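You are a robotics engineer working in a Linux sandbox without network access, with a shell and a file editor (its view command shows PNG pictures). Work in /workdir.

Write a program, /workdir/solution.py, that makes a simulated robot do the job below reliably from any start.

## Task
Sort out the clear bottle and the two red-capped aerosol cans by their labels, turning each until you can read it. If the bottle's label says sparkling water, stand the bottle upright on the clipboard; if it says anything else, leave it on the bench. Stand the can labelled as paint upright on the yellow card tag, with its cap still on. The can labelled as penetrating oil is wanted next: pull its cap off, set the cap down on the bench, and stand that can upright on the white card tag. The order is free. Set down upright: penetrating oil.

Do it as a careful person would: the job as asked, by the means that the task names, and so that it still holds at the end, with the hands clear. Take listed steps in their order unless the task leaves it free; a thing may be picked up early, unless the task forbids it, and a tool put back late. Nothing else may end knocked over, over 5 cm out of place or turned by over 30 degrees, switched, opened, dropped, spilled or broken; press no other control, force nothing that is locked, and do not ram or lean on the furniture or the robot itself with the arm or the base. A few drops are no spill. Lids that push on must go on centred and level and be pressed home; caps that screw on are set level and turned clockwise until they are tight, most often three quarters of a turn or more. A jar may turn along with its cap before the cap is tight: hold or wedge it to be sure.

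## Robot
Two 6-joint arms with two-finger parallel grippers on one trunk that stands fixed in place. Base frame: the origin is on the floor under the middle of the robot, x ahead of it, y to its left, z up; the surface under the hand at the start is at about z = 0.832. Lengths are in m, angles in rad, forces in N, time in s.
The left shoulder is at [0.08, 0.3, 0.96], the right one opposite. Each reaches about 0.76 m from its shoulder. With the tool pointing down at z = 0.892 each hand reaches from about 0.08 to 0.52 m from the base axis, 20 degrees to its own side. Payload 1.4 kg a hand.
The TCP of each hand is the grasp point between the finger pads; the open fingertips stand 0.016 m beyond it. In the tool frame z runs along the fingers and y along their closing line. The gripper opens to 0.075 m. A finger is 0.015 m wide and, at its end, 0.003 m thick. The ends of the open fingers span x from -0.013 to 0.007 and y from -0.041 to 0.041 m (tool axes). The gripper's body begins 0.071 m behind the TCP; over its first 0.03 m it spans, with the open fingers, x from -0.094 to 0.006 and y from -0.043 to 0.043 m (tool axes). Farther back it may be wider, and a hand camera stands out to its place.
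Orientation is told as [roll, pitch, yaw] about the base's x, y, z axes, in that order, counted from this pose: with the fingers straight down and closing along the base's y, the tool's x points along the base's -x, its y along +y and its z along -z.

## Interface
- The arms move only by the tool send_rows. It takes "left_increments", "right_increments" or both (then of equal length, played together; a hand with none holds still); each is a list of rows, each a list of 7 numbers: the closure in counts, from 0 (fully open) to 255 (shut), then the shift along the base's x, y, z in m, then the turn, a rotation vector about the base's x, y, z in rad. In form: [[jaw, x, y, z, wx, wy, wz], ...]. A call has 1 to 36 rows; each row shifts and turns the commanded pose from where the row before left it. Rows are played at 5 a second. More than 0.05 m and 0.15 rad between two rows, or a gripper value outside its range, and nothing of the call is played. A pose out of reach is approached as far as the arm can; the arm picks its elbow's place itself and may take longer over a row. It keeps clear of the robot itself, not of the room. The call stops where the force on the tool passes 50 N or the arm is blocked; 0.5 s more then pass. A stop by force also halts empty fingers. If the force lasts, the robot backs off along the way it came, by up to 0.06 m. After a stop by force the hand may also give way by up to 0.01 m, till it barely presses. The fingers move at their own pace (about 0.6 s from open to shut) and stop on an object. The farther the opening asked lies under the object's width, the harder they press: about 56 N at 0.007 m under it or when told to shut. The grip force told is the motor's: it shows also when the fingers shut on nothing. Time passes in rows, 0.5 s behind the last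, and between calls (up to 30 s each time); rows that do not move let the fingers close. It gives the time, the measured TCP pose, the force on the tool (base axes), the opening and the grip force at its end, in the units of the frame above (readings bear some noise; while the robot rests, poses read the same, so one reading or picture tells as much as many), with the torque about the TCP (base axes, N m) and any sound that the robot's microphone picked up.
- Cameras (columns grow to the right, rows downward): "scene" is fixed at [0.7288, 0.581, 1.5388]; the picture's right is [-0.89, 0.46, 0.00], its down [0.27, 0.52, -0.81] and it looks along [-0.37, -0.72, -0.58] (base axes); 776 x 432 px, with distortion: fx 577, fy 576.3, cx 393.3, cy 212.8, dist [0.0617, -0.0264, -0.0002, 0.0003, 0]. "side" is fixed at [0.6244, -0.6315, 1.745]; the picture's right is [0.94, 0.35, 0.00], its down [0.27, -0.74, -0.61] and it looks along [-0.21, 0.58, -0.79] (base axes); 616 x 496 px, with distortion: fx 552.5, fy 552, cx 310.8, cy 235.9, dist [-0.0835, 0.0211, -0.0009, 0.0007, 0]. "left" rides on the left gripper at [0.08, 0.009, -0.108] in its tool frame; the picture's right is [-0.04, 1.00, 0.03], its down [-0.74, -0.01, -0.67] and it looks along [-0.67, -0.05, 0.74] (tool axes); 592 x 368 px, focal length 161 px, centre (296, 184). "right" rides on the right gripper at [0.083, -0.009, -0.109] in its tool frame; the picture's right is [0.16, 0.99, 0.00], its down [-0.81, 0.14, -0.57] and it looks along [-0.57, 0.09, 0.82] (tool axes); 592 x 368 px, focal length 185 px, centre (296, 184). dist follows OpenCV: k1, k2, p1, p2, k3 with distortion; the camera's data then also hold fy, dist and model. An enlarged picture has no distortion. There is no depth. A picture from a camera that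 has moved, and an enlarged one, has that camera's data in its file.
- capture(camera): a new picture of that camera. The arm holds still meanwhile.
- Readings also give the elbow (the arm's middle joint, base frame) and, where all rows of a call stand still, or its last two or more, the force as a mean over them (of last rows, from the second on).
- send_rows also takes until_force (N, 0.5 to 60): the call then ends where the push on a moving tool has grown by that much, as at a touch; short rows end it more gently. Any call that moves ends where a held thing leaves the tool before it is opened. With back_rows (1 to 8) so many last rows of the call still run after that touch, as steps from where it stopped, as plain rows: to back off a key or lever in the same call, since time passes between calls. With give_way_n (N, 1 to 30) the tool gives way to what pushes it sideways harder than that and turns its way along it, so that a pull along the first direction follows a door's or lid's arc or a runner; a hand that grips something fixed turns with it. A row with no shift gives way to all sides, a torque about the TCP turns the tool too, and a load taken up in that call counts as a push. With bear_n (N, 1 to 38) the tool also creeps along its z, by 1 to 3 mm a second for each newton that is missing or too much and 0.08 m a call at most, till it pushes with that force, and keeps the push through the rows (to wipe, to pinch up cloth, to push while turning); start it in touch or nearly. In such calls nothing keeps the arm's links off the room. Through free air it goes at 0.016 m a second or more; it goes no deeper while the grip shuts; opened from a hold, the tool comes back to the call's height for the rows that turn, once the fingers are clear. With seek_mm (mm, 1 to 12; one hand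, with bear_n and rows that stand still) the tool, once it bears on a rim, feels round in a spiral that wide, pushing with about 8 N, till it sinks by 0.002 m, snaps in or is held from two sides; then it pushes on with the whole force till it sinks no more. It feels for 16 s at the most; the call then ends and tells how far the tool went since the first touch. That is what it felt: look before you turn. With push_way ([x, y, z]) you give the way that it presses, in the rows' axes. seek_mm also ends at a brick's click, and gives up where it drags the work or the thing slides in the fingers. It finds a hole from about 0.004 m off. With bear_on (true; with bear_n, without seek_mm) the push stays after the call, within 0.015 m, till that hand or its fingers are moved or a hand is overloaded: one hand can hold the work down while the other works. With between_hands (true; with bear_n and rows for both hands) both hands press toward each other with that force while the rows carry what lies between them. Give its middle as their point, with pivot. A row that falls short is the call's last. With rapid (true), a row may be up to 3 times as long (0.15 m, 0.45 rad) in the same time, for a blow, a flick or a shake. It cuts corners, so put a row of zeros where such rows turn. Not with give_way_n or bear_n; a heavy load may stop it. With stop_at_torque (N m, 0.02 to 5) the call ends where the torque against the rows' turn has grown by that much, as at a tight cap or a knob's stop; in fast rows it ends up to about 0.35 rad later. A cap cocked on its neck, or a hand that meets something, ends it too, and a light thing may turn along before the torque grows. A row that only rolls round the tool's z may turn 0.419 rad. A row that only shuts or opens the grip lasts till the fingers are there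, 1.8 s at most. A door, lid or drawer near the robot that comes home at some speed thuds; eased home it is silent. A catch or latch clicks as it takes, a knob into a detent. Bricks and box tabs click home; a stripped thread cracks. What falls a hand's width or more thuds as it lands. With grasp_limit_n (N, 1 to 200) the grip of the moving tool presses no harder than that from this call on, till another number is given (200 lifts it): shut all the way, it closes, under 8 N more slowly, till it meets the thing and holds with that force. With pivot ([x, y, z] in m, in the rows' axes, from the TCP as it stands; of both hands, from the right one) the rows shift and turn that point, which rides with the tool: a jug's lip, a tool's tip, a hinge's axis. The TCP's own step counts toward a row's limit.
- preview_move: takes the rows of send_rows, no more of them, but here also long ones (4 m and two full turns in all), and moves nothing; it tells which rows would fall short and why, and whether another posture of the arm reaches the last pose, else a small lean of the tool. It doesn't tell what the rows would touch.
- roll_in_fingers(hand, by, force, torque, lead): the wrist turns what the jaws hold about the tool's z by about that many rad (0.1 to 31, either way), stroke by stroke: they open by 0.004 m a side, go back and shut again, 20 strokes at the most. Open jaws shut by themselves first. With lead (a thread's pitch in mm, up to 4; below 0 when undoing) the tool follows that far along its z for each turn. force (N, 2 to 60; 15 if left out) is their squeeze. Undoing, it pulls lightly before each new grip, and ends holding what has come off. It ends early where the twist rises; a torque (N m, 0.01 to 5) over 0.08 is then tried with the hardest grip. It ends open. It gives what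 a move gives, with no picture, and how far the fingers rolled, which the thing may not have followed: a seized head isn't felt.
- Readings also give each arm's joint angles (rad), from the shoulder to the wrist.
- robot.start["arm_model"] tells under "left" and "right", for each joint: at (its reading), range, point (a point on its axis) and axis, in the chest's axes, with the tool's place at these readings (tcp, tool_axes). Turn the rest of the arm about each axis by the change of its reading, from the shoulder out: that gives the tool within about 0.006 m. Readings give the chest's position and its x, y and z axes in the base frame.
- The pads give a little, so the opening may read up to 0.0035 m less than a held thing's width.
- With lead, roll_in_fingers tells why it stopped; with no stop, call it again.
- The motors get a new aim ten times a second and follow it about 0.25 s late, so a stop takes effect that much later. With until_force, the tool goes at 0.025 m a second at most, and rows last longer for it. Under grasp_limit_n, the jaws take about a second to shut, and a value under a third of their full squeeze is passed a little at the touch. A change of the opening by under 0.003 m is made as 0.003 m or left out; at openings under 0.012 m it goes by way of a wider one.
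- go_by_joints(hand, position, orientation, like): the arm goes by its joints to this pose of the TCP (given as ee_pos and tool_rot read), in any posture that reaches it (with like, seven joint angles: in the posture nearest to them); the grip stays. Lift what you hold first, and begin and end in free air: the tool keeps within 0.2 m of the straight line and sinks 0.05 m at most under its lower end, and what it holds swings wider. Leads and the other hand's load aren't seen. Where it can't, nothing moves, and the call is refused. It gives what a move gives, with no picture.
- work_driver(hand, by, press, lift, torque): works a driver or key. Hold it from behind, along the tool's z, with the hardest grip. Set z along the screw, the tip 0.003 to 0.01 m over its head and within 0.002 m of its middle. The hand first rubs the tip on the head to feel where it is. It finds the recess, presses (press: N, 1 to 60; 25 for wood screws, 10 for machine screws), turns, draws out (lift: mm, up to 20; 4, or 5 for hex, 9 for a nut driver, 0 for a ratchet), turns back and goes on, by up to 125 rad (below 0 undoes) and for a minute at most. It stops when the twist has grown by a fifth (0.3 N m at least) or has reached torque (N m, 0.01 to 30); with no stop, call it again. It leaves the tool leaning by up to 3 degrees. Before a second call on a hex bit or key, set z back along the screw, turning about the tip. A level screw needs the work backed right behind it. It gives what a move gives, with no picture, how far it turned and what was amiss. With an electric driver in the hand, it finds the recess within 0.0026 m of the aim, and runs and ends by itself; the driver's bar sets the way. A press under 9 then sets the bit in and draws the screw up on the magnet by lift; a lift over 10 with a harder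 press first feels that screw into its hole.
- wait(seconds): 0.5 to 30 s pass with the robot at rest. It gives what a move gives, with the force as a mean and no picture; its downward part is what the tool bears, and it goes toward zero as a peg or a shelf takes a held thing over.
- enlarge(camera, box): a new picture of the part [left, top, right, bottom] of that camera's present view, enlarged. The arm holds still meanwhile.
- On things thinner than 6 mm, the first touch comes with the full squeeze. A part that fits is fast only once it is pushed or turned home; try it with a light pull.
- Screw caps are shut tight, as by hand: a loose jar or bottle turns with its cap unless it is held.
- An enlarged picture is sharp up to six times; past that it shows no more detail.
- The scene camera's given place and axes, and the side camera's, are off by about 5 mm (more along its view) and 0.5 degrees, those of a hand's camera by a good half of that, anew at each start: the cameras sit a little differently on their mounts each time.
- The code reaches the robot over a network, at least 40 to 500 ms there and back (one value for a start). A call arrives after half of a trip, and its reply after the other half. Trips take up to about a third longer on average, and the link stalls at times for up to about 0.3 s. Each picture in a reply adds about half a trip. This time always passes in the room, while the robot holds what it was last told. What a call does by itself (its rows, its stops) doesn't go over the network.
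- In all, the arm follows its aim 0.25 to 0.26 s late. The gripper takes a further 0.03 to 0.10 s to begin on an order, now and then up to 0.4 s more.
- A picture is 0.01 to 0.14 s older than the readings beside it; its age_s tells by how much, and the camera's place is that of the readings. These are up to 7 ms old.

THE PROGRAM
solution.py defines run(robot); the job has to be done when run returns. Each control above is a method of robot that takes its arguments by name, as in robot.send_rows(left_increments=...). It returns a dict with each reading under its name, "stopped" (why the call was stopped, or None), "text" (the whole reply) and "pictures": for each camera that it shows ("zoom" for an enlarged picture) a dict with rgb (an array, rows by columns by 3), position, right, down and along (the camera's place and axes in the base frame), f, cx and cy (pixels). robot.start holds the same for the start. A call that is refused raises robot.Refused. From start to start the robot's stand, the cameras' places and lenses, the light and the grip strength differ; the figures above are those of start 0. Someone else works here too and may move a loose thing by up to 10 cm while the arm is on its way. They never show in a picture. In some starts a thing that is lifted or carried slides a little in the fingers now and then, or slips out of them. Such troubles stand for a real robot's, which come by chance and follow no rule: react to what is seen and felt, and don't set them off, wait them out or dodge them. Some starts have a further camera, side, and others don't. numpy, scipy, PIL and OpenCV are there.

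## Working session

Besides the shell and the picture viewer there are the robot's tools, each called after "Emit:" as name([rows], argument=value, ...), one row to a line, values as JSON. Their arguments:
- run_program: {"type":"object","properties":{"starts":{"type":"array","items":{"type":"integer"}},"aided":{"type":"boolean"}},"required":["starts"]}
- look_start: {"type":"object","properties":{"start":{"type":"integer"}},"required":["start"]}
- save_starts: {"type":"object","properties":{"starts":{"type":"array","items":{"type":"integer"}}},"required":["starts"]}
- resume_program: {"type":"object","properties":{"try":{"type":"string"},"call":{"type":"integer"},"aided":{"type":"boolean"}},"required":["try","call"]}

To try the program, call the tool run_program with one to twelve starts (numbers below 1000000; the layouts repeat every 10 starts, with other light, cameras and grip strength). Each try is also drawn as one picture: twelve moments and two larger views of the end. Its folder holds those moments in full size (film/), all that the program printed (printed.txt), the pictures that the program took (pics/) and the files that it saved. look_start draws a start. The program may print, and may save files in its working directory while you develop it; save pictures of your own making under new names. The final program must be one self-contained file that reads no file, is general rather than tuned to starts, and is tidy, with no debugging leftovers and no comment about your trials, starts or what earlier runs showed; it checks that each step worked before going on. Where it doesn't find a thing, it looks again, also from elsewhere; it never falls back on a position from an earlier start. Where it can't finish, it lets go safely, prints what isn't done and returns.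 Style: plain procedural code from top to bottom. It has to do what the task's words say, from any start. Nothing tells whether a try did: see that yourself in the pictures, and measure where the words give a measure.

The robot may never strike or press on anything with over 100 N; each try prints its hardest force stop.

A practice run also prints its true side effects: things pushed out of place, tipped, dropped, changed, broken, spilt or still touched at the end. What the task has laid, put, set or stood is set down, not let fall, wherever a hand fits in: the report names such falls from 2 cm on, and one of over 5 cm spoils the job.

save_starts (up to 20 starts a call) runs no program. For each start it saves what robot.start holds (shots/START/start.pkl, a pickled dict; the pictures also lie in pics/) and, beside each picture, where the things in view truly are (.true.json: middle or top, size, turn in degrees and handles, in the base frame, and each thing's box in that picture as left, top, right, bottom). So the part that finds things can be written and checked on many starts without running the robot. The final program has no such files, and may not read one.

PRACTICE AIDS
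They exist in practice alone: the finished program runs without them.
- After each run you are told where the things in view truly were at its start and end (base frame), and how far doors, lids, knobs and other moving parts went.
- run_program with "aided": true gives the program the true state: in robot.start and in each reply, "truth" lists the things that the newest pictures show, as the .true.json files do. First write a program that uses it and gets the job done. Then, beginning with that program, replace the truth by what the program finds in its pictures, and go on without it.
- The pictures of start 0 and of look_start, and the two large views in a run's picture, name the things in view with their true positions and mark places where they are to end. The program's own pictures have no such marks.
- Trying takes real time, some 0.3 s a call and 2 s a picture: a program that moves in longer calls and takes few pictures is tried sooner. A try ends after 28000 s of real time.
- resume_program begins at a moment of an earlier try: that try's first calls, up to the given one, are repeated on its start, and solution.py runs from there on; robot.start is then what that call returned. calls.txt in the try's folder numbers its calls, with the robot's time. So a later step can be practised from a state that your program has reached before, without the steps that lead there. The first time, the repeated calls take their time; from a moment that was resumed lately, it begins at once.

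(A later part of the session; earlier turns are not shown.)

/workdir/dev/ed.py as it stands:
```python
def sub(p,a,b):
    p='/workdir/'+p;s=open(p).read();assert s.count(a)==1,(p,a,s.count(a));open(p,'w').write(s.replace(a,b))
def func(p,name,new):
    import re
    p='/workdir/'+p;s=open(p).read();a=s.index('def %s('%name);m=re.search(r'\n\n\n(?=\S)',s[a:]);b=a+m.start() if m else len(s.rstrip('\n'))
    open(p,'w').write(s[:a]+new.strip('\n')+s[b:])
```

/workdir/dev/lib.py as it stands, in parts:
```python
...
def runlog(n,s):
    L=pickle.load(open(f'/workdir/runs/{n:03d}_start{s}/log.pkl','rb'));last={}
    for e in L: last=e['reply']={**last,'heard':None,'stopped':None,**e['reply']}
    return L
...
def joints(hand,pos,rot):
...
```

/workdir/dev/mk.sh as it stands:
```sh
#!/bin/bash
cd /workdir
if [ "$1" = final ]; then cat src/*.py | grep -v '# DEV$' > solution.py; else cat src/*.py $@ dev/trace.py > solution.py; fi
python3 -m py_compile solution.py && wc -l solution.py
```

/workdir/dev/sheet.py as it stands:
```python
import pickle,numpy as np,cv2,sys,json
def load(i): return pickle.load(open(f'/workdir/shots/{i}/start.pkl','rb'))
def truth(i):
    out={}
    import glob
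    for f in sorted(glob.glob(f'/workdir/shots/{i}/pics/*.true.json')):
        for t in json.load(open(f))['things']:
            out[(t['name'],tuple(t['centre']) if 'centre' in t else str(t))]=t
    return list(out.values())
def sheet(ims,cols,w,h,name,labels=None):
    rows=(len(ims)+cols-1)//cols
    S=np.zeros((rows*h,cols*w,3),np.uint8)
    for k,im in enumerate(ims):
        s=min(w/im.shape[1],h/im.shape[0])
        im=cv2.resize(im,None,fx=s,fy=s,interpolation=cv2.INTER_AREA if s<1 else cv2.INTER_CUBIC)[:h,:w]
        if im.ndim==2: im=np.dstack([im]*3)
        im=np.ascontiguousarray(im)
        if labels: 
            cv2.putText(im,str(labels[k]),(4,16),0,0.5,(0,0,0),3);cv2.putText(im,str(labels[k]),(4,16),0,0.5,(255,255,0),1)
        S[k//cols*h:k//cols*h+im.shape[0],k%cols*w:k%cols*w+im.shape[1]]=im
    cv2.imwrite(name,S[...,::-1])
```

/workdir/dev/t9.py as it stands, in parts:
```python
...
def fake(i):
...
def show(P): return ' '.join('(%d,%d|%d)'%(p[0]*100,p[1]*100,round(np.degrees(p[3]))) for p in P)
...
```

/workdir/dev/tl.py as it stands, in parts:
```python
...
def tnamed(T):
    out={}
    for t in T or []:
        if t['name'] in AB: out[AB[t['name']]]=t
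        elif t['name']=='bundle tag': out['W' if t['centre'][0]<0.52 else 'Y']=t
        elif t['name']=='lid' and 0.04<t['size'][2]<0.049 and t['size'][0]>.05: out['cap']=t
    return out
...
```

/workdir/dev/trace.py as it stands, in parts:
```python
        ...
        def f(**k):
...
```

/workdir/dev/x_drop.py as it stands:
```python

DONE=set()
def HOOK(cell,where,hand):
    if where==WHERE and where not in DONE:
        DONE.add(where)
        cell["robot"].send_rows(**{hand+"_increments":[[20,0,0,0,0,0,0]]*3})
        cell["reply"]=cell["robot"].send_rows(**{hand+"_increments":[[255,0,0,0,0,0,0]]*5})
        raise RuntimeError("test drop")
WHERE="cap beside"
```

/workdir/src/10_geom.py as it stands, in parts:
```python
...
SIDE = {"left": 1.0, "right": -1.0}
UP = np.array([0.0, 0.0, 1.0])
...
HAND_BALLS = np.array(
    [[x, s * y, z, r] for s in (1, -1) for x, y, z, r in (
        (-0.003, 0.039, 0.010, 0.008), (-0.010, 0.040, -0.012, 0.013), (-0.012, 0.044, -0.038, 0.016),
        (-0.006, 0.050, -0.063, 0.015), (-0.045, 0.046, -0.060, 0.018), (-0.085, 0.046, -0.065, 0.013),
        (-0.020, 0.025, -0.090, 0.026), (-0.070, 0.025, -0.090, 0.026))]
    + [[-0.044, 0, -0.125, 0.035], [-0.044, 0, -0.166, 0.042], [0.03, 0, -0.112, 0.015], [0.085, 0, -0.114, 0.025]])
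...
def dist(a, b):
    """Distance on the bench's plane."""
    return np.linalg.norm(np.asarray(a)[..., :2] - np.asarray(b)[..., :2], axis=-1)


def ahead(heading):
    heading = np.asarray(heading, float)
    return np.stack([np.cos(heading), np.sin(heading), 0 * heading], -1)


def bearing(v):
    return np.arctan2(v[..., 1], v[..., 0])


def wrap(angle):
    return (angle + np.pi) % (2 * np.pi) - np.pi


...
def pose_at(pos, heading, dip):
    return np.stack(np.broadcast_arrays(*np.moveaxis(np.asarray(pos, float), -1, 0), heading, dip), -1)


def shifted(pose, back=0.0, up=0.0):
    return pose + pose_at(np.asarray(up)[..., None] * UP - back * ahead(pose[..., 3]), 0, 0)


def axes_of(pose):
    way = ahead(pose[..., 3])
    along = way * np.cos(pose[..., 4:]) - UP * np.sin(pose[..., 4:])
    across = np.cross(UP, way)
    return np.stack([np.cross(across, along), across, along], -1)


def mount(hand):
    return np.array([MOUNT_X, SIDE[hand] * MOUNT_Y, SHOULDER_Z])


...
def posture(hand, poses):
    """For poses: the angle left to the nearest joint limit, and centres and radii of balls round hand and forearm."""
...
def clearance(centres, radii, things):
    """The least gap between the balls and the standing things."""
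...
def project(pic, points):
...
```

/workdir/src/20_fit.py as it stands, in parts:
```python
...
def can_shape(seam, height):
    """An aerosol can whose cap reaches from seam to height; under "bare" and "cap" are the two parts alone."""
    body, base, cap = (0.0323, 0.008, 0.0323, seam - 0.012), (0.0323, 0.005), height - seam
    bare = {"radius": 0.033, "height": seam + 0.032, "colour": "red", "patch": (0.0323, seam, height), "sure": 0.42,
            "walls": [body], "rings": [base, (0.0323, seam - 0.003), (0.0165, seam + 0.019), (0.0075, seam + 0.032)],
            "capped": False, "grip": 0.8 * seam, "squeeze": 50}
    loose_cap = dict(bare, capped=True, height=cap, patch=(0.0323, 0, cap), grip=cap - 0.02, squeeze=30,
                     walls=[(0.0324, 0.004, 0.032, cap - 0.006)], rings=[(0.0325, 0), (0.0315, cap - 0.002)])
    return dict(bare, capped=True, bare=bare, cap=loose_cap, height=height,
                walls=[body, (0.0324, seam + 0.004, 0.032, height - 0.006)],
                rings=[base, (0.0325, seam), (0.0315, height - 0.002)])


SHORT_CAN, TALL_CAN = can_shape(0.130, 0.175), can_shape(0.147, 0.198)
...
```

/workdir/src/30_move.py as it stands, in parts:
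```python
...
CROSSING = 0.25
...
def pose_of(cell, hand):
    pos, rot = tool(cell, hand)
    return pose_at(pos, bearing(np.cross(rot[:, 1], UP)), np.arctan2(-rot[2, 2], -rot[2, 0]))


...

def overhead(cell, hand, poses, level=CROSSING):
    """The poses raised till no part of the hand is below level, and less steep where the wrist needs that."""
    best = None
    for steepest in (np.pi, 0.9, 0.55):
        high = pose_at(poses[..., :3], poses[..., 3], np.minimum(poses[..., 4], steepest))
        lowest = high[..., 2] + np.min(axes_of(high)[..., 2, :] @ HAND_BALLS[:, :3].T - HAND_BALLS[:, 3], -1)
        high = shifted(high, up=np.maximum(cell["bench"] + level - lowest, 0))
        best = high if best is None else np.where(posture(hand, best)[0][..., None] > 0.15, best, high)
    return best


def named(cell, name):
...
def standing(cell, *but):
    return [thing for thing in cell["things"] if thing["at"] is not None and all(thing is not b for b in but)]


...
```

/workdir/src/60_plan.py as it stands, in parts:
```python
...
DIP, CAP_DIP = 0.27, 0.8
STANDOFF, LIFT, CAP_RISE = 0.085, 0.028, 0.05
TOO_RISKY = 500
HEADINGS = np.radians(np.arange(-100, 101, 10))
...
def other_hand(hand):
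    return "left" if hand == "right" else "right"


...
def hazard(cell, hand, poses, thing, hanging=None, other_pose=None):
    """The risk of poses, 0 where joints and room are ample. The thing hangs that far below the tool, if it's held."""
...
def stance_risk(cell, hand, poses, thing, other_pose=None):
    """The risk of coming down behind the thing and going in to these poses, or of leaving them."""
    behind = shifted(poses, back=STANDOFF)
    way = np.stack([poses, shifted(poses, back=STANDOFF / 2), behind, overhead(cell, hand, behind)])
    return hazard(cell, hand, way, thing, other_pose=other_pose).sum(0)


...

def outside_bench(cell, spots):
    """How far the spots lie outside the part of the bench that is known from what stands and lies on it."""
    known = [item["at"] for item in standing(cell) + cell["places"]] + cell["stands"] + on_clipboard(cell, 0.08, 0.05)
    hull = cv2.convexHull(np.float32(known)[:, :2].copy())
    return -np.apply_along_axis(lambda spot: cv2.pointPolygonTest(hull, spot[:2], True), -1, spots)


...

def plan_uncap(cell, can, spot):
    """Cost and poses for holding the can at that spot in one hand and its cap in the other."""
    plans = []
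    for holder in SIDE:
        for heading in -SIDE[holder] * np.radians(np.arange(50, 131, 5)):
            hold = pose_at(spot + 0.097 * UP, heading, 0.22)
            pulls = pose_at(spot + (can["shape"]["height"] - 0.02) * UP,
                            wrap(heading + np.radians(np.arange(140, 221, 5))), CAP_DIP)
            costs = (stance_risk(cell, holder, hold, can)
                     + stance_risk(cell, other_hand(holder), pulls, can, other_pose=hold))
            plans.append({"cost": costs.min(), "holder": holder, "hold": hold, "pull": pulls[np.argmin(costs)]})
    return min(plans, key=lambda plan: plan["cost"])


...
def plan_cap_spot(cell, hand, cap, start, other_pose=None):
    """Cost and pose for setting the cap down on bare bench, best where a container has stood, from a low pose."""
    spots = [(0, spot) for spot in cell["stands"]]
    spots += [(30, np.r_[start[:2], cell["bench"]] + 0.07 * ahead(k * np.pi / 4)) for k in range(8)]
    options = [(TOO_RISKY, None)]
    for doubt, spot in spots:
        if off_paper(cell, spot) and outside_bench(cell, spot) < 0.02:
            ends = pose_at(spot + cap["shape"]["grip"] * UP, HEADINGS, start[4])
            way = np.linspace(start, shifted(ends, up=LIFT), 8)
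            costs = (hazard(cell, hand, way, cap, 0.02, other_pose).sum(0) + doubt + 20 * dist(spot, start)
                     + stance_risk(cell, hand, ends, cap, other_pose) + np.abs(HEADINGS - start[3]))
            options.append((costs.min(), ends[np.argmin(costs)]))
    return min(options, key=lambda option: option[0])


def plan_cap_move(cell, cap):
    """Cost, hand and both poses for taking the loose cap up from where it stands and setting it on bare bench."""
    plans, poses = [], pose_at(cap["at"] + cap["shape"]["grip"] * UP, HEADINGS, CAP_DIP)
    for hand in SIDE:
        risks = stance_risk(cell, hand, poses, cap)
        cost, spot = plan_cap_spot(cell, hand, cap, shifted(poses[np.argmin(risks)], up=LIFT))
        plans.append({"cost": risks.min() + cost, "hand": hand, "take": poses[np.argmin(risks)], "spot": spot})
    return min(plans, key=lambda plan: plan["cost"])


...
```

```bash
cd /workdir/dev; python3 hs.py 011 58 59 62; grep -n -A45 '^uncap' ../runs/011_start58/trace.txt | grep -v 'enlarge\|flat\|capture' | head -40 | cut -c1-190; N=$(python3 hs.py 011 58 | grep uncap | head -1 | cut -d' ' -f1 | tr -d '#'); python3 tl.py 011 58 $N $((N+100)) | cut -c1-170
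```

```text
== 58
#48 l 3 P z117 g64 : 19 39 28 27 26 hov4,-1;1,-5 : z108 err1,-1
#97 l 8 B z112 g56 : 26 35 24 25 26 24 25 23 23 22 23 hov8,9;1,3 : z81 err1,4
#159 l 4 O z104 g64 : 26 32 21 27 25 22 hov6,8;7,10 : z99 err1,-3
#213 uncap right 28 [ 95. -65.] 9 [ 0.5072  0.3646  0.8563 -0.3491  0.8   ]
#489 r 0 O z104 g64 : 19 25 hov1,-3;0,-3 : z88 err2,3
== 59
#60 r 4 B z109 g57 : 24 33 27 26 30 27 hov-7,8;-2,1 : z104 err1,-2
#115 r 3 P z119 g62 : 22 27 30 41 27 hov-6,5;-1,3 : z114 err-2,4
#165 l 4 O z105 g64 : 29 30 22 26 26 24 hov4,14;1,11 : z101 err-3,-3
#223 uncap right 19 [100. -80.] 7 [ 0.4886  0.2745  0.8571 -0.3491  0.8   ]
== 62
#41 r 5 B z111 g55 : 28 40 28 18 27 30 26 hov-7,-4;-8,-4 : z111 err1,1
#95 r 3 P z120 g63 : 10 31 18 22 37 36 hov-4,2;-1,1 : z118 err4,4
#153 l 5 O z104 g63 : 26 33 25 27 26 23 hov1,8;0,7 : z104 err-4,-6
#205 uncap right 20 [100. -75.] 7 [ 0.5018  0.3422  0.8567 -0.1745  0.8   ]
415:uncap right 28 [ 95. -65.] 9 [ 0.5072  0.3646  0.8563 -0.3491  0.8   ]
416-  #214 t250 r d198,364,40 p438,92,337.0 r94,12.4,-0.3 L0.0 F-11,-4,-7 g74.9 travel<grasp   
419-fit scene [(0.198, np.float64(0.58), 0.95, 1.0)] [ -5.   2. -10.] [-0.1 -0.4]
421-fit scene [(0.175, np.float64(0.71), 1.0, 1.0)] [-5.  2. -6.] [ 0.2 -0.4]
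423-fit scene [(0.216, np.float64(0.52), 0.35, 1.0)] [1. 1. 1.] [-0.2 -0.4]
429-  #219 t255 r d2,4,-230 p443,98,109.5 r95,12.5,-0.2 L0.0 F-2,-0,2 g74.9 grasp<uncap   
432-fit scene [(0.198, np.float64(0.58), 0.95, 1.0)] [ -5.   2. -11.] [-0.1 -0.4]
434-fit scene [(0.175, np.float64(0.68), 1.0, 1.0)] [-5.  2. -6.] [ 0.2 -0.4]
436-fit scene [(0.216, np.float64(0.51), 0.34, 1.0)] [0. 1. 0.] [-0.2 -0.5]
443-fit right [(0.175, np.float64(0.6), 0.75, 1.0)] [-13.  -2.   2.] [ 2.8 -1.4]
444-  #225 t259 r d-13,23,-13 p436,124,95.6 r96,12.8,0.1 L0.0 F-6,-4,2 g74.9 grasp<uncap   
446-fit right [(0.175, np.float64(0.55), 0.72, 1.0)] [ 1. -0.  0.] [0.1 0.3]
447-  #227 t260 r d0,24,1 p432,149,94.8 r95,12.9,0.2 L0.0 F-4,-3,1 g74.9 grasp<uncap   
449-fit right [(0.175, np.float64(0.49), 0.57, 1.0)] [1. 0. 1.] [-0.1  0.3]
450-  #229 t262 r d2,34,2 p434,183,100.4 r95,11.9,-0.5 L0.0 F-4,-4,1 g74.9 grasp<uncap   
451-  #230 t264 r d0,0,0 p434,183,100.6 r95,11.9,-0.5 L0.0 F-3,-3,0 g64.0 set_jaws<grasp   
452-  #231 t266 l d154,-14,-3 p393,256,288.8 r-64,32.2,0.1 L0.0 F-2,-0,-2 g74.9 travel<grasp   
455-fit scene [(0.198, np.float64(0.57), 0.95, 1.0)] [ -5.   2. -11.] [-0.1 -0.4]
457-fit scene [(0.175, np.float64(0.52), 0.68, 1.0)] [-4.  2. -5.] [ 0.2 -0.5]
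459-fit scene [(0.216, np.float64(0.51), 0.34, 1.0)] [ 0.  1. -0.] [-0.2 -0.4]
--
510:uncap right 28 [ 95. -65.] 9 [ 0.5072  0.3646  0.8563 -0.3491  0.8   ]
511-  #260 t301 r d200,363,45 p441,90,336.1 r94,13.2,-0.3 L0.0 F-10,-4,-6 g74.9 travel<grasp   
514-fit scene [(0.198, np.float64(0.57), 0.95, 1.0)] [ -5.   2. -11.] [-0.2 -0.4]
516-fit scene [(0.175, np.float64(0.68), 0.99, 1.0)] [-5.  2. -5.] [ 0.3 -0.4]
518-fit scene [(0.216, np.float64(0.52), 0.35, 1.0)] [1. 1. 1.] [-0.2 -0.4]
524-  #265 t306 r d2,3,-229 p445,97,109.9 r95,12.3,-0.3 L0.0 F-4,-3,2 g74.9 grasp<uncap   
527-fit scene [(0.198, np.float64(0.59), 0.95, 1.0)] [ -5.   2. -10.] [-0.1 -0.4]
529-fit scene [(0.175, np.float64(0.67), 0.99, 1.0)] [-5.  2. -6.] [ 0.2 -0.4]
531-fit scene [(0.216, np.float64(0.51), 0.34, 1.0)] [1. 1. 0.] [-0.2 -0.4]
538-fit right [(0.175, np.float64(0.61), 0.76, 1.0)] [-12.  -3.   2.] [ 2.8 -1.1]
539-  #271 t310 r d-11,21,-13 p440,122,96.6 r96,12.3,-0.1 L0.0 F-1,-1,1 g74.9 grasp<uncap   
541-fit right [(0.175, np.float64(0.52), 0.72, 1.0)] [-0.  0.  0.] [-0.   0.1]
542-  #273 t311 r d-2,25,0 p436,145,92.8 r95,12.8,0.8 L0.0 F-5,-4,1 g74.9 grasp<uncap   
544-fit right [(0.175, np.float64(0.53), 0.6, 1.0)] [1. 1. 0.] [-0.   0.1]
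545-  #275 t313 r d1,37,4 p438,181,99.0 r95,12.4,-0.6 L0.0 F-5,-5,0 g74.9 grasp<uncap   
546-  #276 t315 r d0,0,0 p438,181,99.1 r95,12.5,-0.5 L0.0 F-2,-3,2 g64.4 set_jaws<grasp   
547-  #277 t317 l d157,-15,-5 p396,255,284.1 r-64,32.5,0.2 L0.0 F-3,-3,-4 g74.9 travel<grasp   
550-fit scene [(0.198, np.float64(0.58), 0.95, 1.0)] [ -5.   2. -11.] [-0.1 -0.4]
552-fit scene [(0.175, np.float64(0.52), 0.68, 1.0)] [-4.  2. -6.] [ 0.2 -0.5]
214 r travel d198,364,40 p438,92,337 r94,12 L0.0 F-11,-4,-7 g75 | O 431,180,1 t0 y-45 W 430,183,0 t0 y95 cap 431,180,131 t0 y-45  
219 r grasp d2,4,-230 p443,98,110 r95,12 L0.0 F-2,0,2 g75 |  
225 r grasp d-13,23,-13 p436,124,96 r96,13 L0.0 F-6,-4,2 g75 |  
227 r grasp d0,24,1 p432,149,95 r95,13 L0.0 F-4,-3,1 g75 |  
229 r grasp d2,34,2 p434,183,100 r95,12 L0.0 F-4,-4,1 g75 |  
230 r set_jaw d0,0,0 p434,183,101 r95,12 L0.0 F-3,-3,0 g64 |  
231 l travel d154,-14,-3 p393,256,289 r-64,32 L0.0 F-2,0,-2 g75 |  
236 l grasp d3,2,-124 p398,259,170 r-65,45 L0.0 F0,1,2 g75 |  
242 l grasp d11,-26,-18 p408,231,153 r-65,46 L0.0 F-2,0,1 g75 |  
244 l grasp d10,-25,2 p415,210,153 r-65,46 L0.0 F-4,0,-2 g75 |  
246 l grasp d16,-31,2 p430,194,155 r-63,48 L0.0 F-7,6,0 g75 | O 440,173,1 t0 y-46 cap 440,173,131 t0 y-46  
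247 l let_go d-32,63,20 p407,240,173 r-65,46 L0.0 F4,0,1 g75 | O 434,178,1 t0 y-46 cap 434,178,131 t0 y-46  
248 l travel d0,0,93 p402,238,265 r-65,44 L0.0 F-5,-1,-4 g75 |  
249 l travel d-162,32,25 p243,271,293 r-14,51 L0.0 F0,0,-2 g75 |  
250 r bear d-1,-1,-6 p437,182,100 r94,12 L-0.7 F-2,-3,2 g64 |  
251 r bear d1,2,9 p437,182,101 r94,12 L0.3 F-4,-4,1 g64 |  
252 r set_jaw d0,0,0 p436,182,101 r94,12 L0.3 F-3,-4,1 g75 |  
253 r let_go d7,-84,20 p443,104,112 r94,12 L0.0 F4,3,-2 g75 |  
254 r travel d0,0,226 p435,96,348 r95,10 L0.0 F-8,-4,-6 g75 |  
255 r travel d-195,-366,-58 p243,-269,288 r14,52 L0.0 F0,1,-2 g75 |  
260 r travel d200,363,45 p441,90,336 r94,13 L0.0 F-10,-4,-6 g75 |  
265 r grasp d2,3,-229 p445,97,110 r95,12 L0.0 F-4,-3,2 g75 |  
271 r grasp d-11,21,-13 p440,122,97 r96,12 L0.0 F-1,-1,1 g75 |  
273 r grasp d-2,25,0 p436,145,93 r95,13 L0.0 F-5,-4,1 g75 |  
275 r grasp d1,37,4 p438,181,99 r95,12 L0.0 F-5,-5,0 g75 |  
276 r set_jaw d0,0,0 p438,181,99 r95,12 L0.0 F-2,-3,2 g64 | O 435,178,1 t0 y-46 cap 435,178,131 t0 y-46  
277 l travel d157,-15,-5 p396,255,284 r-64,33 L0.0 F-3,-3,-4 g75 |  
282 l grasp d4,0,-119 p402,258,172 r-65,45 L0.0 F0,1,2 g75 |  
288 l grasp d11,-27,-20 p412,227,155 r-65,46 L0.0 F-1,2,2 g75 |  
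290 l grasp d9,-24,0 p418,208,150 r-65,46 L0.0 F-4,1,0 g75 |  
292 l grasp d17,-32,5 p434,193,153 r-63,49 L0.0 F-3,8,2 g75 | O 445,170,1 t0 y-47 cap 445,170,131 t0 y-47  
293 l let_go d-32,63,20 p411,238,174 r-64,46 L0.0 F4,1,1 g75 | O 438,175,1 t0 y-47 cap 438,175,131 t0 y-47  
294 l travel d0,0,92 p406,235,266 r-64,44 L0.0 F-3,-2,-5 g75 |  
295 l travel d-166,35,24 p243,271,288 r-15,52 L0.0 F2,1,1 g75 |  
296 r bear d-1,-1,-6 p442,180,99 r94,12 L-0.7 F2,-1,3 g64 | O 438,176,1 t0 y-47 cap 438,176,131 t0 y-47  
297 r bear d1,2,9 p442,180,100 r94,12 L0.3 F-3,-4,-1 g64 | O 438,177,1 t0 y-47 cap 438,177,131 t0 y-47  
298 r set_jaw d0,0,0 p441,181,100 r94,12 L0.3 F-2,-2,0 g75 |  
299 r let_go d7,-84,20 p446,101,111 r95,13 L0.0 F4,3,-2 g75 | O 437,175,1 t0 y-50 cap 437,175,131 t0 y-50  
300 r travel d0,0,225 p436,94,349 r95,11 L0.0 F0,0,2 g75 |  
301 r travel d-196,-364,-59 p246,-268,286 r14,52 L0.0 F1,1,3 g75 |  
306 r travel d200,358,47 p444,87,334 r94,13 L0.0 F-10,-6,-7 g75 |  
311 r grasp d3,4,-227 p448,94,111 r95,13 L0.0 F0,0,2 g75 |  
```

```bash
cd /workdir/dev; cat > x_look.py <<'E'

def run(robot):
    for cam in ("scene","side"):
        pic=robot.capture(camera=cam)["pictures"][cam]
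        c=np.array(robot.start["left_ee_pos"])-[0,0,0.02]
        uv=project(pic,c);w=0.11*pic["f"]/np.linalg.norm(c-pic["position"])
        robot.enlarge(camera=cam,box=[int(uv[0]-w),int(uv[1]-w*.8),int(uv[0]+w),int(uv[1]+w*.8)])
    robot.capture(camera="left");robot.capture(camera="right")
E
cat ../src/10_geom.py x_look.py > ../solution.py
```

```text
(no output)
```

Emit:
resume_program(try="011_start58", call=246)

```text
start 58: the program ran to its end; ended at 279 s after 6 calls; force stops 0; side effects: lubricant can is still touched; lubricant can/cap is still touched; picture: runs/012_start58/film.png
truly, at the start (base frame, m): water bottle middle [0.533, 0.205, 0.934], turned 22.0 degrees; clipboard middle [0.57, -0.204, 0.836], turned 100.0 degrees; spray can middle [0.505, 0.017, 0.917], turned -174.0 degrees; bundle tag middle [0.671, 0.075, 0.828], turned 95.0 degrees; penetrating oil can middle [0.507, 0.365, 0.908], turned 25.0 degrees; bundle tag middle [0.43, 0.183, 0.828], turned 95.0 degrees; lid middle [0.507, 0.365, 0.98], turned 25.0 degrees; lid middle [0.533, 0.205, 1.038], turned 22.0 degrees; thin straight rod outer bend middle [0.591, 0.356, 0.831], turned to 0.0 degrees (shut 0.0, open 50.0); thin straight rod middle [0.559, 0.472, 0.831], turned 15.0 degrees; thin straight rod leg middle [0.617, 0.262, 0.831], turned to 0.0 degrees (shut 0.0, open 50.0); rusty thin straight rod outer bend middle [0.637, 0.363, 0.831], turned to -0.0 degrees (shut 0.0, open 50.0); rusty thin straight rod middle bend middle [0.636, 0.375, 0.831], turned to -0.0 degrees (shut 0.0, open 50.0); rusty thin straight rod inner bend middle [0.635, 0.387, 0.831], turned to -0.0 degrees (shut 0.0, open 50.0); rusty thin straight rod leg middle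 [0.646, 0.266, 0.831], turned to -0.0 degrees (shut 0.0, open 50.0); lid middle [0.505, 0.017, 1.0], turned -174.0 degrees
truly, at the end (base frame, m): water bottle middle [0.571, -0.199, 0.938], turned 0.0 degrees; clipboard middle [0.57, -0.204, 0.836], turned 100.0 degrees; spray can middle [0.67, 0.076, 0.918], turned -177.0 degrees; bundle tag middle [0.671, 0.075, 0.828], turned 95.0 degrees; penetrating oil can middle [0.44, 0.173, 0.909], turned -46.0 degrees; bundle tag middle [0.43, 0.183, 0.828], turned 95.0 degrees; lid middle [0.44, 0.173, 0.981], turned -46.0 degrees; thin straight rod leg middle [0.617, 0.262, 0.831], turned to 0.0 degrees (shut 0.0, open 50.0); rusty thin straight rod leg middle [0.646, 0.266, 0.831], turned to -0.0 degrees (shut 0.0, open 50.0); thin straight rod outer bend middle [0.591, 0.356, 0.831], turned to 0.0 degrees (shut 0.0, open 50.0); thin straight rod middle bend middle [0.588, 0.367, 0.831], turned to 0.0 degrees (shut 0.0, open 50.0); thin straight rod inner bend middle [0.585, 0.379, 0.831], turned to -0.0 degrees (shut 0.0, open 50.0); lid middle [0.67, 0.076, 1.001], turned -177.0 degrees; thin straight rod leg middle [0.691, 0.245, 0.831], turned to 0.0 degrees (shut 0.0, open 50.0); rusty thin straight rod outer bend middle [0.637, 0.363, 0.831], turned to -0.0 degrees (shut 0.0, open 50.0); rusty thin straight rod middle bend middle [0.636, 0.375, 0.831], turned to -0.0 degrees (shut 0.0, open 50.0)
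truly, parts that move: thin straight rod outer bend turns from 0 (shut) to 50 (open) degrees: 0 at the start, 0 to 0 on the way, 0 at the end; thin straight rod leg turns from 0 (shut) to 50 (open) degrees: 0 at the start, 0 to 0 on the way, 0 at the end; rusty thin straight rod outer bend turns from 0 (shut) to 50 (open) degrees: -0 at the start, -0 to -0 on the way, -0 at the end; rusty thin straight rod middle bend turns from 0 (shut) to 50 (open) degrees: -0 at the start, -0 to -0 on the way, -0 at the end; rusty thin straight rod inner bend turns from 0 (shut) to 50 (open) degrees: -0 at the start, -0 to -0 on the way, -0 at the end; rusty thin straight rod leg turns from 0 (shut) to 50 (open) degrees: -0 at the start, -0 to -0 on the way, -0 at the end; thin straight rod leg turns from 0 (shut) to 50 (open) degrees: 0 at the start, 0 to 0 on the way, 0 at the end; thin straight rod leg turns from 0 (shut) to 50 (open) degrees: 0 at the start, 0 to 0 on the way, 0 at the end
```

```bash
cd /workdir/dev; ls ../runs/012_start58/pics | tail -14; python3 - <<'E'
from sheet import *
import glob
F=sorted(glob.glob('/workdir/runs/012_start58/pics/*.png'))
F=[f for f in F if 'zoom' in f][-2:]+F[-2:]
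sheet([cv2.imread(f)[...,::-1] for f in F],2,600,450,'/workdir/view/a.png')
E
```

```text
278_scene.json
278_scene.png
279_zoom.json
279_zoom.png
280_side.json
280_side.png
281_zoom.json
281_zoom.png
282_left.json
282_left.png
283_right.json
283_right.png
```

View /workdir/view/a.png

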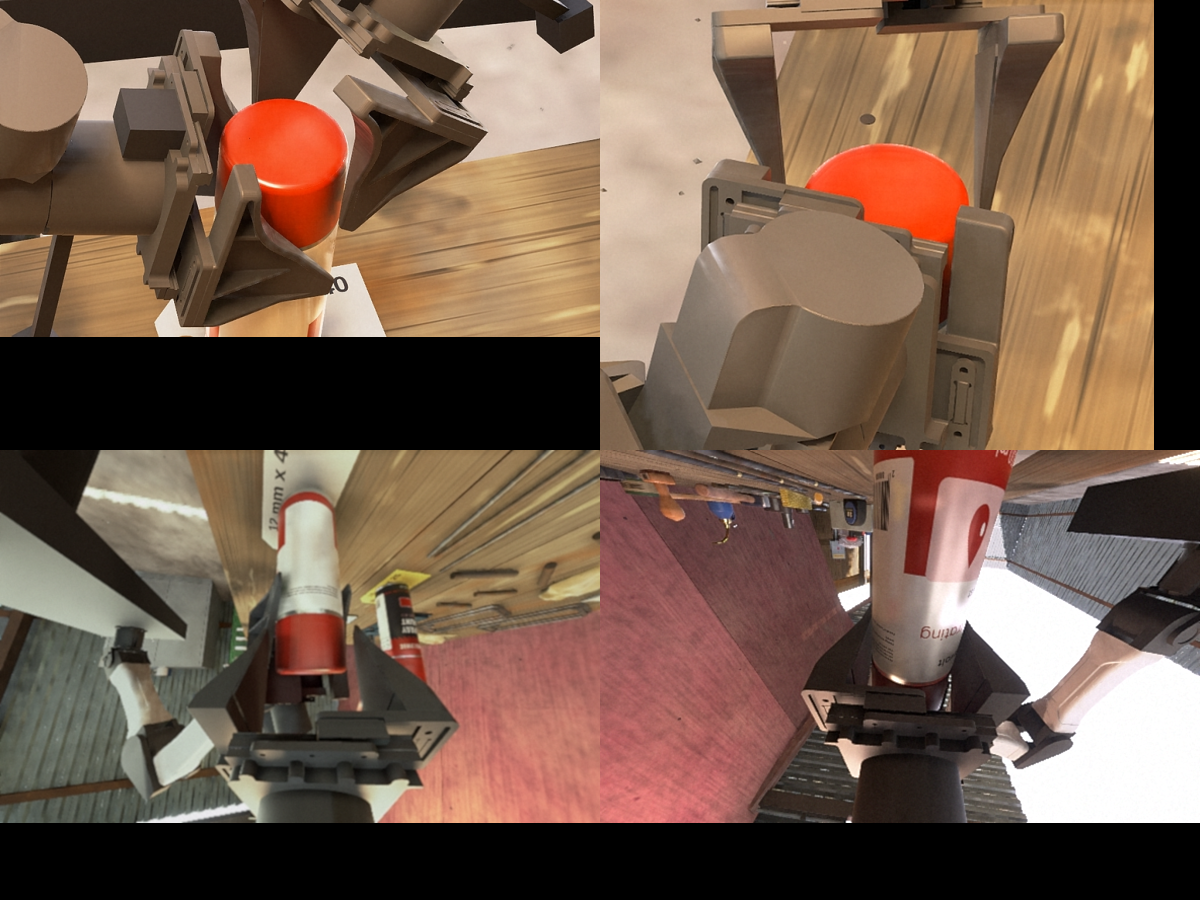

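```bash
cd /workdir/dev; cat > uc.py <<'E'
# uc.py run starts..: uncap summary
import sys;A=sys.argv[1:];sys.argv=[0,A[0],A[1]]
from tl import *
for s in A[1:]:
    L=runlog(n,int(s));M=[e for e in L if e['name']=='send_rows' and 'uncap' in e['stack']]
    J=[k for k,e in enumerate(M) if e['stack'][1:3]==['set_jaws','grasp']]
    for a,b in zip(J,J[1:]):
        H=[h for h in SIDE if h+'_increments' in M[a]['args']][0];P=other_hand(H)
        if P+'_increments' not in M[b]['args']: continue
        ps=lambda e,h:pose_of(dict(e['cell'],reply=e['reply']),h)
        O=lambda e,k='O':np.array(tnamed(e['reply']['truth']).get(k,{'centre':[np.nan]*3})['centre'])
        at=[t for t in M[b]['cell']['things'] if t['label']=='penetrating oil'][0]['at']
        w=ahead(ps(M[b],P)[3]);pulls=[e for e in M[b:b+20] if e['stack'][1:3]==['bear','pull_apart']];k=b+len(pulls)
        print(s,'rel %.0f'%np.degrees(wrap(ps(M[b],P)[3]-ps(M[a],H)[3]-np.pi)),'deepH %.0f deepP %.0f'%(1e3*(ps(M[a],H)[:3]-at)@ahead(ps(M[a],H)[3]),1e3*(ps(M[b-1],P)[:3]-at)@w),'pushed %.0f,%.0f'%(1e3*(O(M[b-1])-O(M[b-2]))@w,1e3*(O(M[b])-O(M[b-1]))@w),'gap %.1f'%(1e3*M[b]['reply'][P+'_finger_gap']),'pull',[e['cell']['load'][P] for e in pulls if e['reply'].get('heard')][:1],pulls[-1]['cell']['load'][P],'capz',[np.round((O(e,'cap')-O(e))[2]*1e3-72) .item() for e in M[k:k+4]],'can moved %.0f'%(1e3*dist(O(M[a]),O(M[-1]))))
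E
python3 uc.py 10 50 52 53 55 56 57; python3 uc.py 11 59 62; python3 uc.py 9 51 54
```

```text
50 rel 1 deepH 1 deepP -6 pushed 2,0 gap 64.9 pull [] 4.5 capz [9.0, 28.0, 60.0, 57.0] can moved 3
52 rel 11 deepH 3 deepP -7 pushed 6,-1 gap 64.5 pull [np.float64(4.5)] 4.5 capz [7.0, 27.0, 53.0, 55.0] can moved 2
53 rel 7 deepH 2 deepP -8 pushed 4,0 gap 64.4 pull [np.float64(7.5)] 7.5 capz [9.0, 30.0, 62.0, 54.0] can moved 5
55 rel 1 deepH 1 deepP -7 pushed 4,-0 gap 64.4 pull [np.float64(4.5)] 7.5 capz [15.0, 35.0, 53.0, 58.0] can moved 3
56 rel 6 deepH 2 deepP -6 pushed 0,1 gap 65.4 pull [np.float64(3.0)] 7.5 capz [9.0, 37.0, 58.0, 55.0] can moved 2
57 rel 1 deepH 4 deepP -6 pushed 2,0 gap 65.3 pull [] 9.0 capz [10.0, 32.0, 61.0, 61.0] can moved 2
59 rel 1 deepH 0 deepP -6 pushed 2,0 gap 64.9 pull [] 4.5 capz [6.0, 27.0, 56.0, 56.0] can moved 5
62 rel 6 deepH 2 deepP -4 pushed 4,0 gap 64.3 pull [np.float64(3.0)] 6.0 capz [9.0, 30.0, 56.0, 54.0] can moved 8
51 rel 1 deepH 2 deepP -4 pushed 1,0 gap 64.8 pull [np.float64(4.5)] 6.0 capz [9.0, 33.0, 53.0, 59.0] can moved 2
54 rel 6 deepH 3 deepP -9 pushed 7,0 gap 65.3 pull [np.float64(1.5)] 6.0 capz [7.0, 29.0, 59.0, 63.0] can moved 3
```

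```bash
cd /workdir/dev; cat t9.py; python3 - <<'E'
from ed import *
func('src/60_plan.py','plan_uncap','''
def plan_uncap(cell, can, spot):
    """Cost and poses for holding the can at that spot in one hand and its cap in the other, fingers just apart."""
    plans, askew = [], np.radians(np.arange(-15, 16, 5))
    for holder in SIDE:
        for heading in -SIDE[holder] * np.radians(np.arange(50, 131, 5)):
            hold = shifted(pose_at(spot + 0.097 * UP, heading, 0.22), back=0.006)
            pulls = cap_poses(spot, can["shape"], wrap(heading + np.pi + askew))
            costs = (stance_risk(cell, holder, hold, can) + 200 * askew ** 2
                     + stance_risk(cell, other_hand(holder), pulls, can, other_pose=hold))
            plans.append({"cost": costs.min(), "holder": holder, "hold": hold, "pull": pulls[np.argmin(costs)]})
    return min(plans, key=lambda plan: plan["cost"])
''')
sub('src/60_plan.py','''def outside_bench(''','''def cap_poses(spot, shape, headings):
    """Poses for holding a cap that tops this shape on this spot."""
    return shifted(pose_at(spot + (shape["height"] - 0.02) * UP, headings, CAP_DIP), back=0.01)


def outside_bench(''')
sub('src/60_plan.py','''pose_at(spot + cap["shape"]["grip"] * UP, HEADINGS, start[4])''','''cap_poses(spot, cap["shape"], HEADINGS)''')
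sub('src/60_plan.py','''pose_at(cap["at"] + cap["shape"]["grip"] * UP, HEADINGS, CAP_DIP)''','''cap_poses(cap["at"], cap["shape"], np.radians(np.arange(-140, 141, 5)))''')
sub('src/20_fit.py','grip=cap - 0.02, ','')
E
```

```text
from lib import *
import time
def fake(i):
    T=truth(i)+truth(i+10);b=foot(i,'spray can')[2]
    th=[dict(name=n,at=np.r_[foot(i,n)[:2],b],shape=SH[n]) for n in('water bottle','spray can','penetrating oil can')]
    th+=[dict(name='flask',at=np.r_[t['centre'][:2],b],shape=FLASK) for t in T if t['name']=='vacuum flask'][:1]
    tags=sorted(t['centre'] for t in T if t['name']=='bundle tag');c=[t for t in T if t['name']=='clipboard'][0]
    pl=[dict(SHEET,name='clipboard',at=np.r_[c['centre'][:2],b],turn=np.radians(c['yaw'])+(np.pi/2 if c['size'][1]>c['size'][0] else 0)),dict(TAG,turn=np.pi/2,name='y',at=np.r_[tags[-1][:2],b]),dict(TAG,turn=np.pi/2,name='w',at=np.r_[tags[0][:2],b])]
    reply={}
    for h in SIDE:
        p=np.array([0.24,0.27*SIDE[h],b+.29,-.25*SIDE[h],.9]);reply[h+'_ee_pos']=p[:3];reply[h+'_tool_rot']=Rotation.from_matrix(axes_of(p)@FINGERS_DOWN.T).as_euler('xyz')
    return dict(things=th,places=pl,bench=b,reply=reply,offset={h:np.zeros(3) for h in SIDE},trim={h:np.eye(3) for h in SIDE},robot=__import__('types').SimpleNamespace(start={h+'_ee_pos':[.396,SIDE[h]*.3,b] for h in SIDE}),stands=[t['at'] for t in th[:3]])
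def show(P): return ' '.join('(%d,%d|%d)'%(p[0]*100,p[1]*100,round(np.degrees(p[3]))) for p in P)
if __name__=='__main__':
  for i in map(int,sys.argv[1:]):
    cell=fake(i);jobs=list(zip(cell['things'],cell['places']));print('L',i)
    for _ in range(6):
        todo=[j for j in jobs if dist(j[0]['at'],j[1]['at'])>.01]
        if not todo: break
        t0=time.time();p=plan_order(cell,todo)
        print('  ',round(p['cost']),round(p['total']),p['thing']['name'][:5],p['hand'],show([p['path'][0]]+legs_of(p['path'])[::-3][::-1]),'%.0fs'%(time.time()-t0))
        p['thing']['at']=np.r_[p['path'][-1][:2],cell['bench']]
    u=plan_uncap(cell,jobs[2][0],jobs[2][0]['at']);print('   uncap',round(u['cost']),u['holder'],show([u['hold'],u['pull']]))
```

```bash
cd /workdir/dev; cat > t11.py <<'E'
from t9 import *
rng=np.random.default_rng(0)
for i in range(10):
    cell=fake(i);jobs=list(zip(cell['things'],cell['places']))
    for t,p in jobs:t['at']=p['at']
    can=jobs[2][0];u=plan_uncap(cell,can,can['at']);P=other_hand(u['holder'])
    cap=dict(name='cap',at=None,shape=SHORT_CAN['cap']);cell['things'].append(cap)
    c,spot=plan_cap_spot(cell,P,cap,shifted(u['pull'],back=.095,up=LIFT-.13),u['hold'])
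    ok=[]
    for k in range(40):
        cap['at']=can['at']+rng.uniform(.068,.16)*ahead(u['pull'][3]+np.pi+rng.normal()*.7)
        if clearance(cap['at'][None],.033,standing(cell,cap))>0 and cap['at'][0]>can['at'][0]-.06: ok.append(plan_cap_move(cell,cap)['cost']<TOO_RISKY)
    print(i,round(u['cost']),u['holder'],show([u['hold'],u['pull']]),round(c),'recover %.2f'%np.mean(ok))
E
time python3 t11.py
```

```text
0 12 right (40,3|90) (40,4|-85) 4 recover 1.00
1 11 right (37,5|90) (37,7|-85) 4 recover 0.90
2 18 right (41,12|100) (41,14|-70) 5 recover 0.89
3 13 right (44,7|95) (44,9|-80) 3 recover 0.90
4 14 right (42,10|100) (42,12|-75) 5 recover 1.00
5 14 right (37,11|105) (36,13|-70) 4 recover 0.57
6 17 right (41,11|100) (40,13|-70) 4 recover 0.95
7 12 right (38,5|90) (38,7|-85) 4 recover 0.82
8 512 right (43,17|95) (42,19|-80) 5 recover 0.85
9 13 right (41,9|100) (40,11|-75) 4 recover 0.94
real	0m32.064s
user	0m31.919s
sys	0m0.052s
```

```bash
cd /workdir/dev; cat > t12.py <<'E'
from t9 import *
np.set_printoptions(precision=2)
cell=fake(8);jobs=list(zip(cell['things'],cell['places']))
for t,p in jobs:t['at']=p['at']
can=jobs[2][0]
for hand,H,f in(('right',(95,100,105,110),lambda h:shifted(pose_at(can['at']+.097*UP,h,.22),back=.006)),('left',(-65,-70,-75,-80),lambda h:cap_poses(can['at'],SHORT_CAN,h))):
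  for h in H:
    p=f(np.radians(h));b=shifted(p,back=STANDOFF);way=np.stack([p,b,overhead(cell,hand,b)])
    print(hand,h,hazard(cell,hand,way,can),posture(hand,way)[0],joints(hand,way[0][:3],axes_of(way[0])),joints(hand,way[2][:3],axes_of(way[2])))
print([(t['name'],t['at']) for t in cell['things']])
E
python3 t12.py
```

```text
right 95 [0.   0.01 0.03] [0.48 0.34 0.32] [ 0.7   0.8   1.48 -0.34  0.92 -0.3 ] [ 0.55  0.54  0.91  0.58  1.06 -0.41]
right 100 [  0.     0.47 504.  ] [ 0.38  0.25 -0.03] [ 0.69  0.84  1.39 -0.23  1.02 -0.37] [ 0.53  0.73  0.56  0.84  1.15 -0.53]
right 105 [  0.13   1.49 504.  ] [ 0.3   0.17 -0.35] [ 0.68  0.89  1.27 -0.08  1.1  -0.46] [ 0.52  0.91  0.24  1.14  1.23 -0.69]
right 110 [  0.82   2.74 504.  ] [ 0.21  0.1  -0.35] [ 0.67  0.96  1.11  0.12  1.19 -0.59] [ 0.51  0.93  0.24  1.35  1.3  -0.93]
left -65 [0.   0.   2.55] [0.75 0.54 0.11] [-0.1   0.11  1.8   0.78 -0.64  0.88] [ 0.27  0.05  1.4   1.42 -1.    1.25]
left -70 [  0.     0.03 504.04] [ 0.66  0.44 -0.06] [-0.08  0.15  1.74  0.87 -0.68  1.  ] [ 0.27  0.17  1.26  1.59 -1.02  1.43]
left -75 [  0.     0.08 504.08] [ 0.57  0.34 -0.24] [-0.08  0.2   1.67  0.96 -0.72  1.12] [ 0.28  0.3   1.09  1.77 -1.02  1.6 ]
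left -80 [  0.     0.76 504.11] [ 0.47  0.23 -0.43] [-0.07  0.25  1.6   1.06 -0.74  1.24] [ 0.27  0.44  0.9   1.96 -1.01  1.76]
[('water bottle', array([ 0.57, -0.2 ,  0.83])), ('spray can', array([0.67, 0.07, 0.83])), ('penetrating oil can', array([0.43, 0.18, 0.83]))]
```

```bash
cd /workdir/dev; python3 - <<'E'
from ed import *
func('src/30_move.py','overhead','''
def overhead(cell, hand, poses, level=CROSSING):
    """The poses raised till no part of the hand is below level, with the wrist less bent where it needs that."""
    best, bent = None, poses[..., 3] - bearing(poses[..., :3] - mount(hand))
    for steepest, ease in ((np.pi, 0), (0.9, 0), (0.55, 0), (0.55, 0.2)):
        high = pose_at(poses[..., :3], poses[..., 3] - ease * bent, np.minimum(poses[..., 4], steepest))
        lowest = high[..., 2] + np.min(axes_of(high)[..., 2, :] @ HAND_BALLS[:, :3].T - HAND_BALLS[:, 3], -1)
        high = shifted(high, up=np.maximum(cell["bench"] + level - lowest, 0))
        best = high if best is None else np.where(posture(hand, best)[0][..., None] > 0.15, best, high)
    return best
''')
sub('src/60_plan.py','np.arange(-15, 16, 5)','np.arange(-10, 11, 5)')
sub('src/60_plan.py','200 * askew ** 2','400 * askew ** 2')
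E
python3 t11.py; sed -i 's/^WHERE=.*/WHERE="cap above"/' x_drop.py; ./mk.sh dev/x_drop.py
```

```text
0 7 left (40,4|-75) (40,2|105) 5 recover 0.89
1 6 right (37,5|90) (37,7|-90) 4 recover 1.00
2 7 right (41,12|100) (41,14|-80) 5 recover 1.00
3 7 right (44,7|90) (44,9|-90) 3 recover 0.91
4 8 right (42,10|100) (42,12|-80) 5 recover 1.00
5 7 right (36,11|95) (36,13|-85) 4 recover 0.84
6 8 right (41,11|95) (41,13|-85) 3 recover 0.94
7 6 right (38,5|90) (38,7|-90) 4 recover 0.89
8 8 right (43,17|105) (42,19|-75) 5 recover 0.92
9 6 right (41,9|90) (41,11|-90) 4 recover 0.94
1383 solution.py
```

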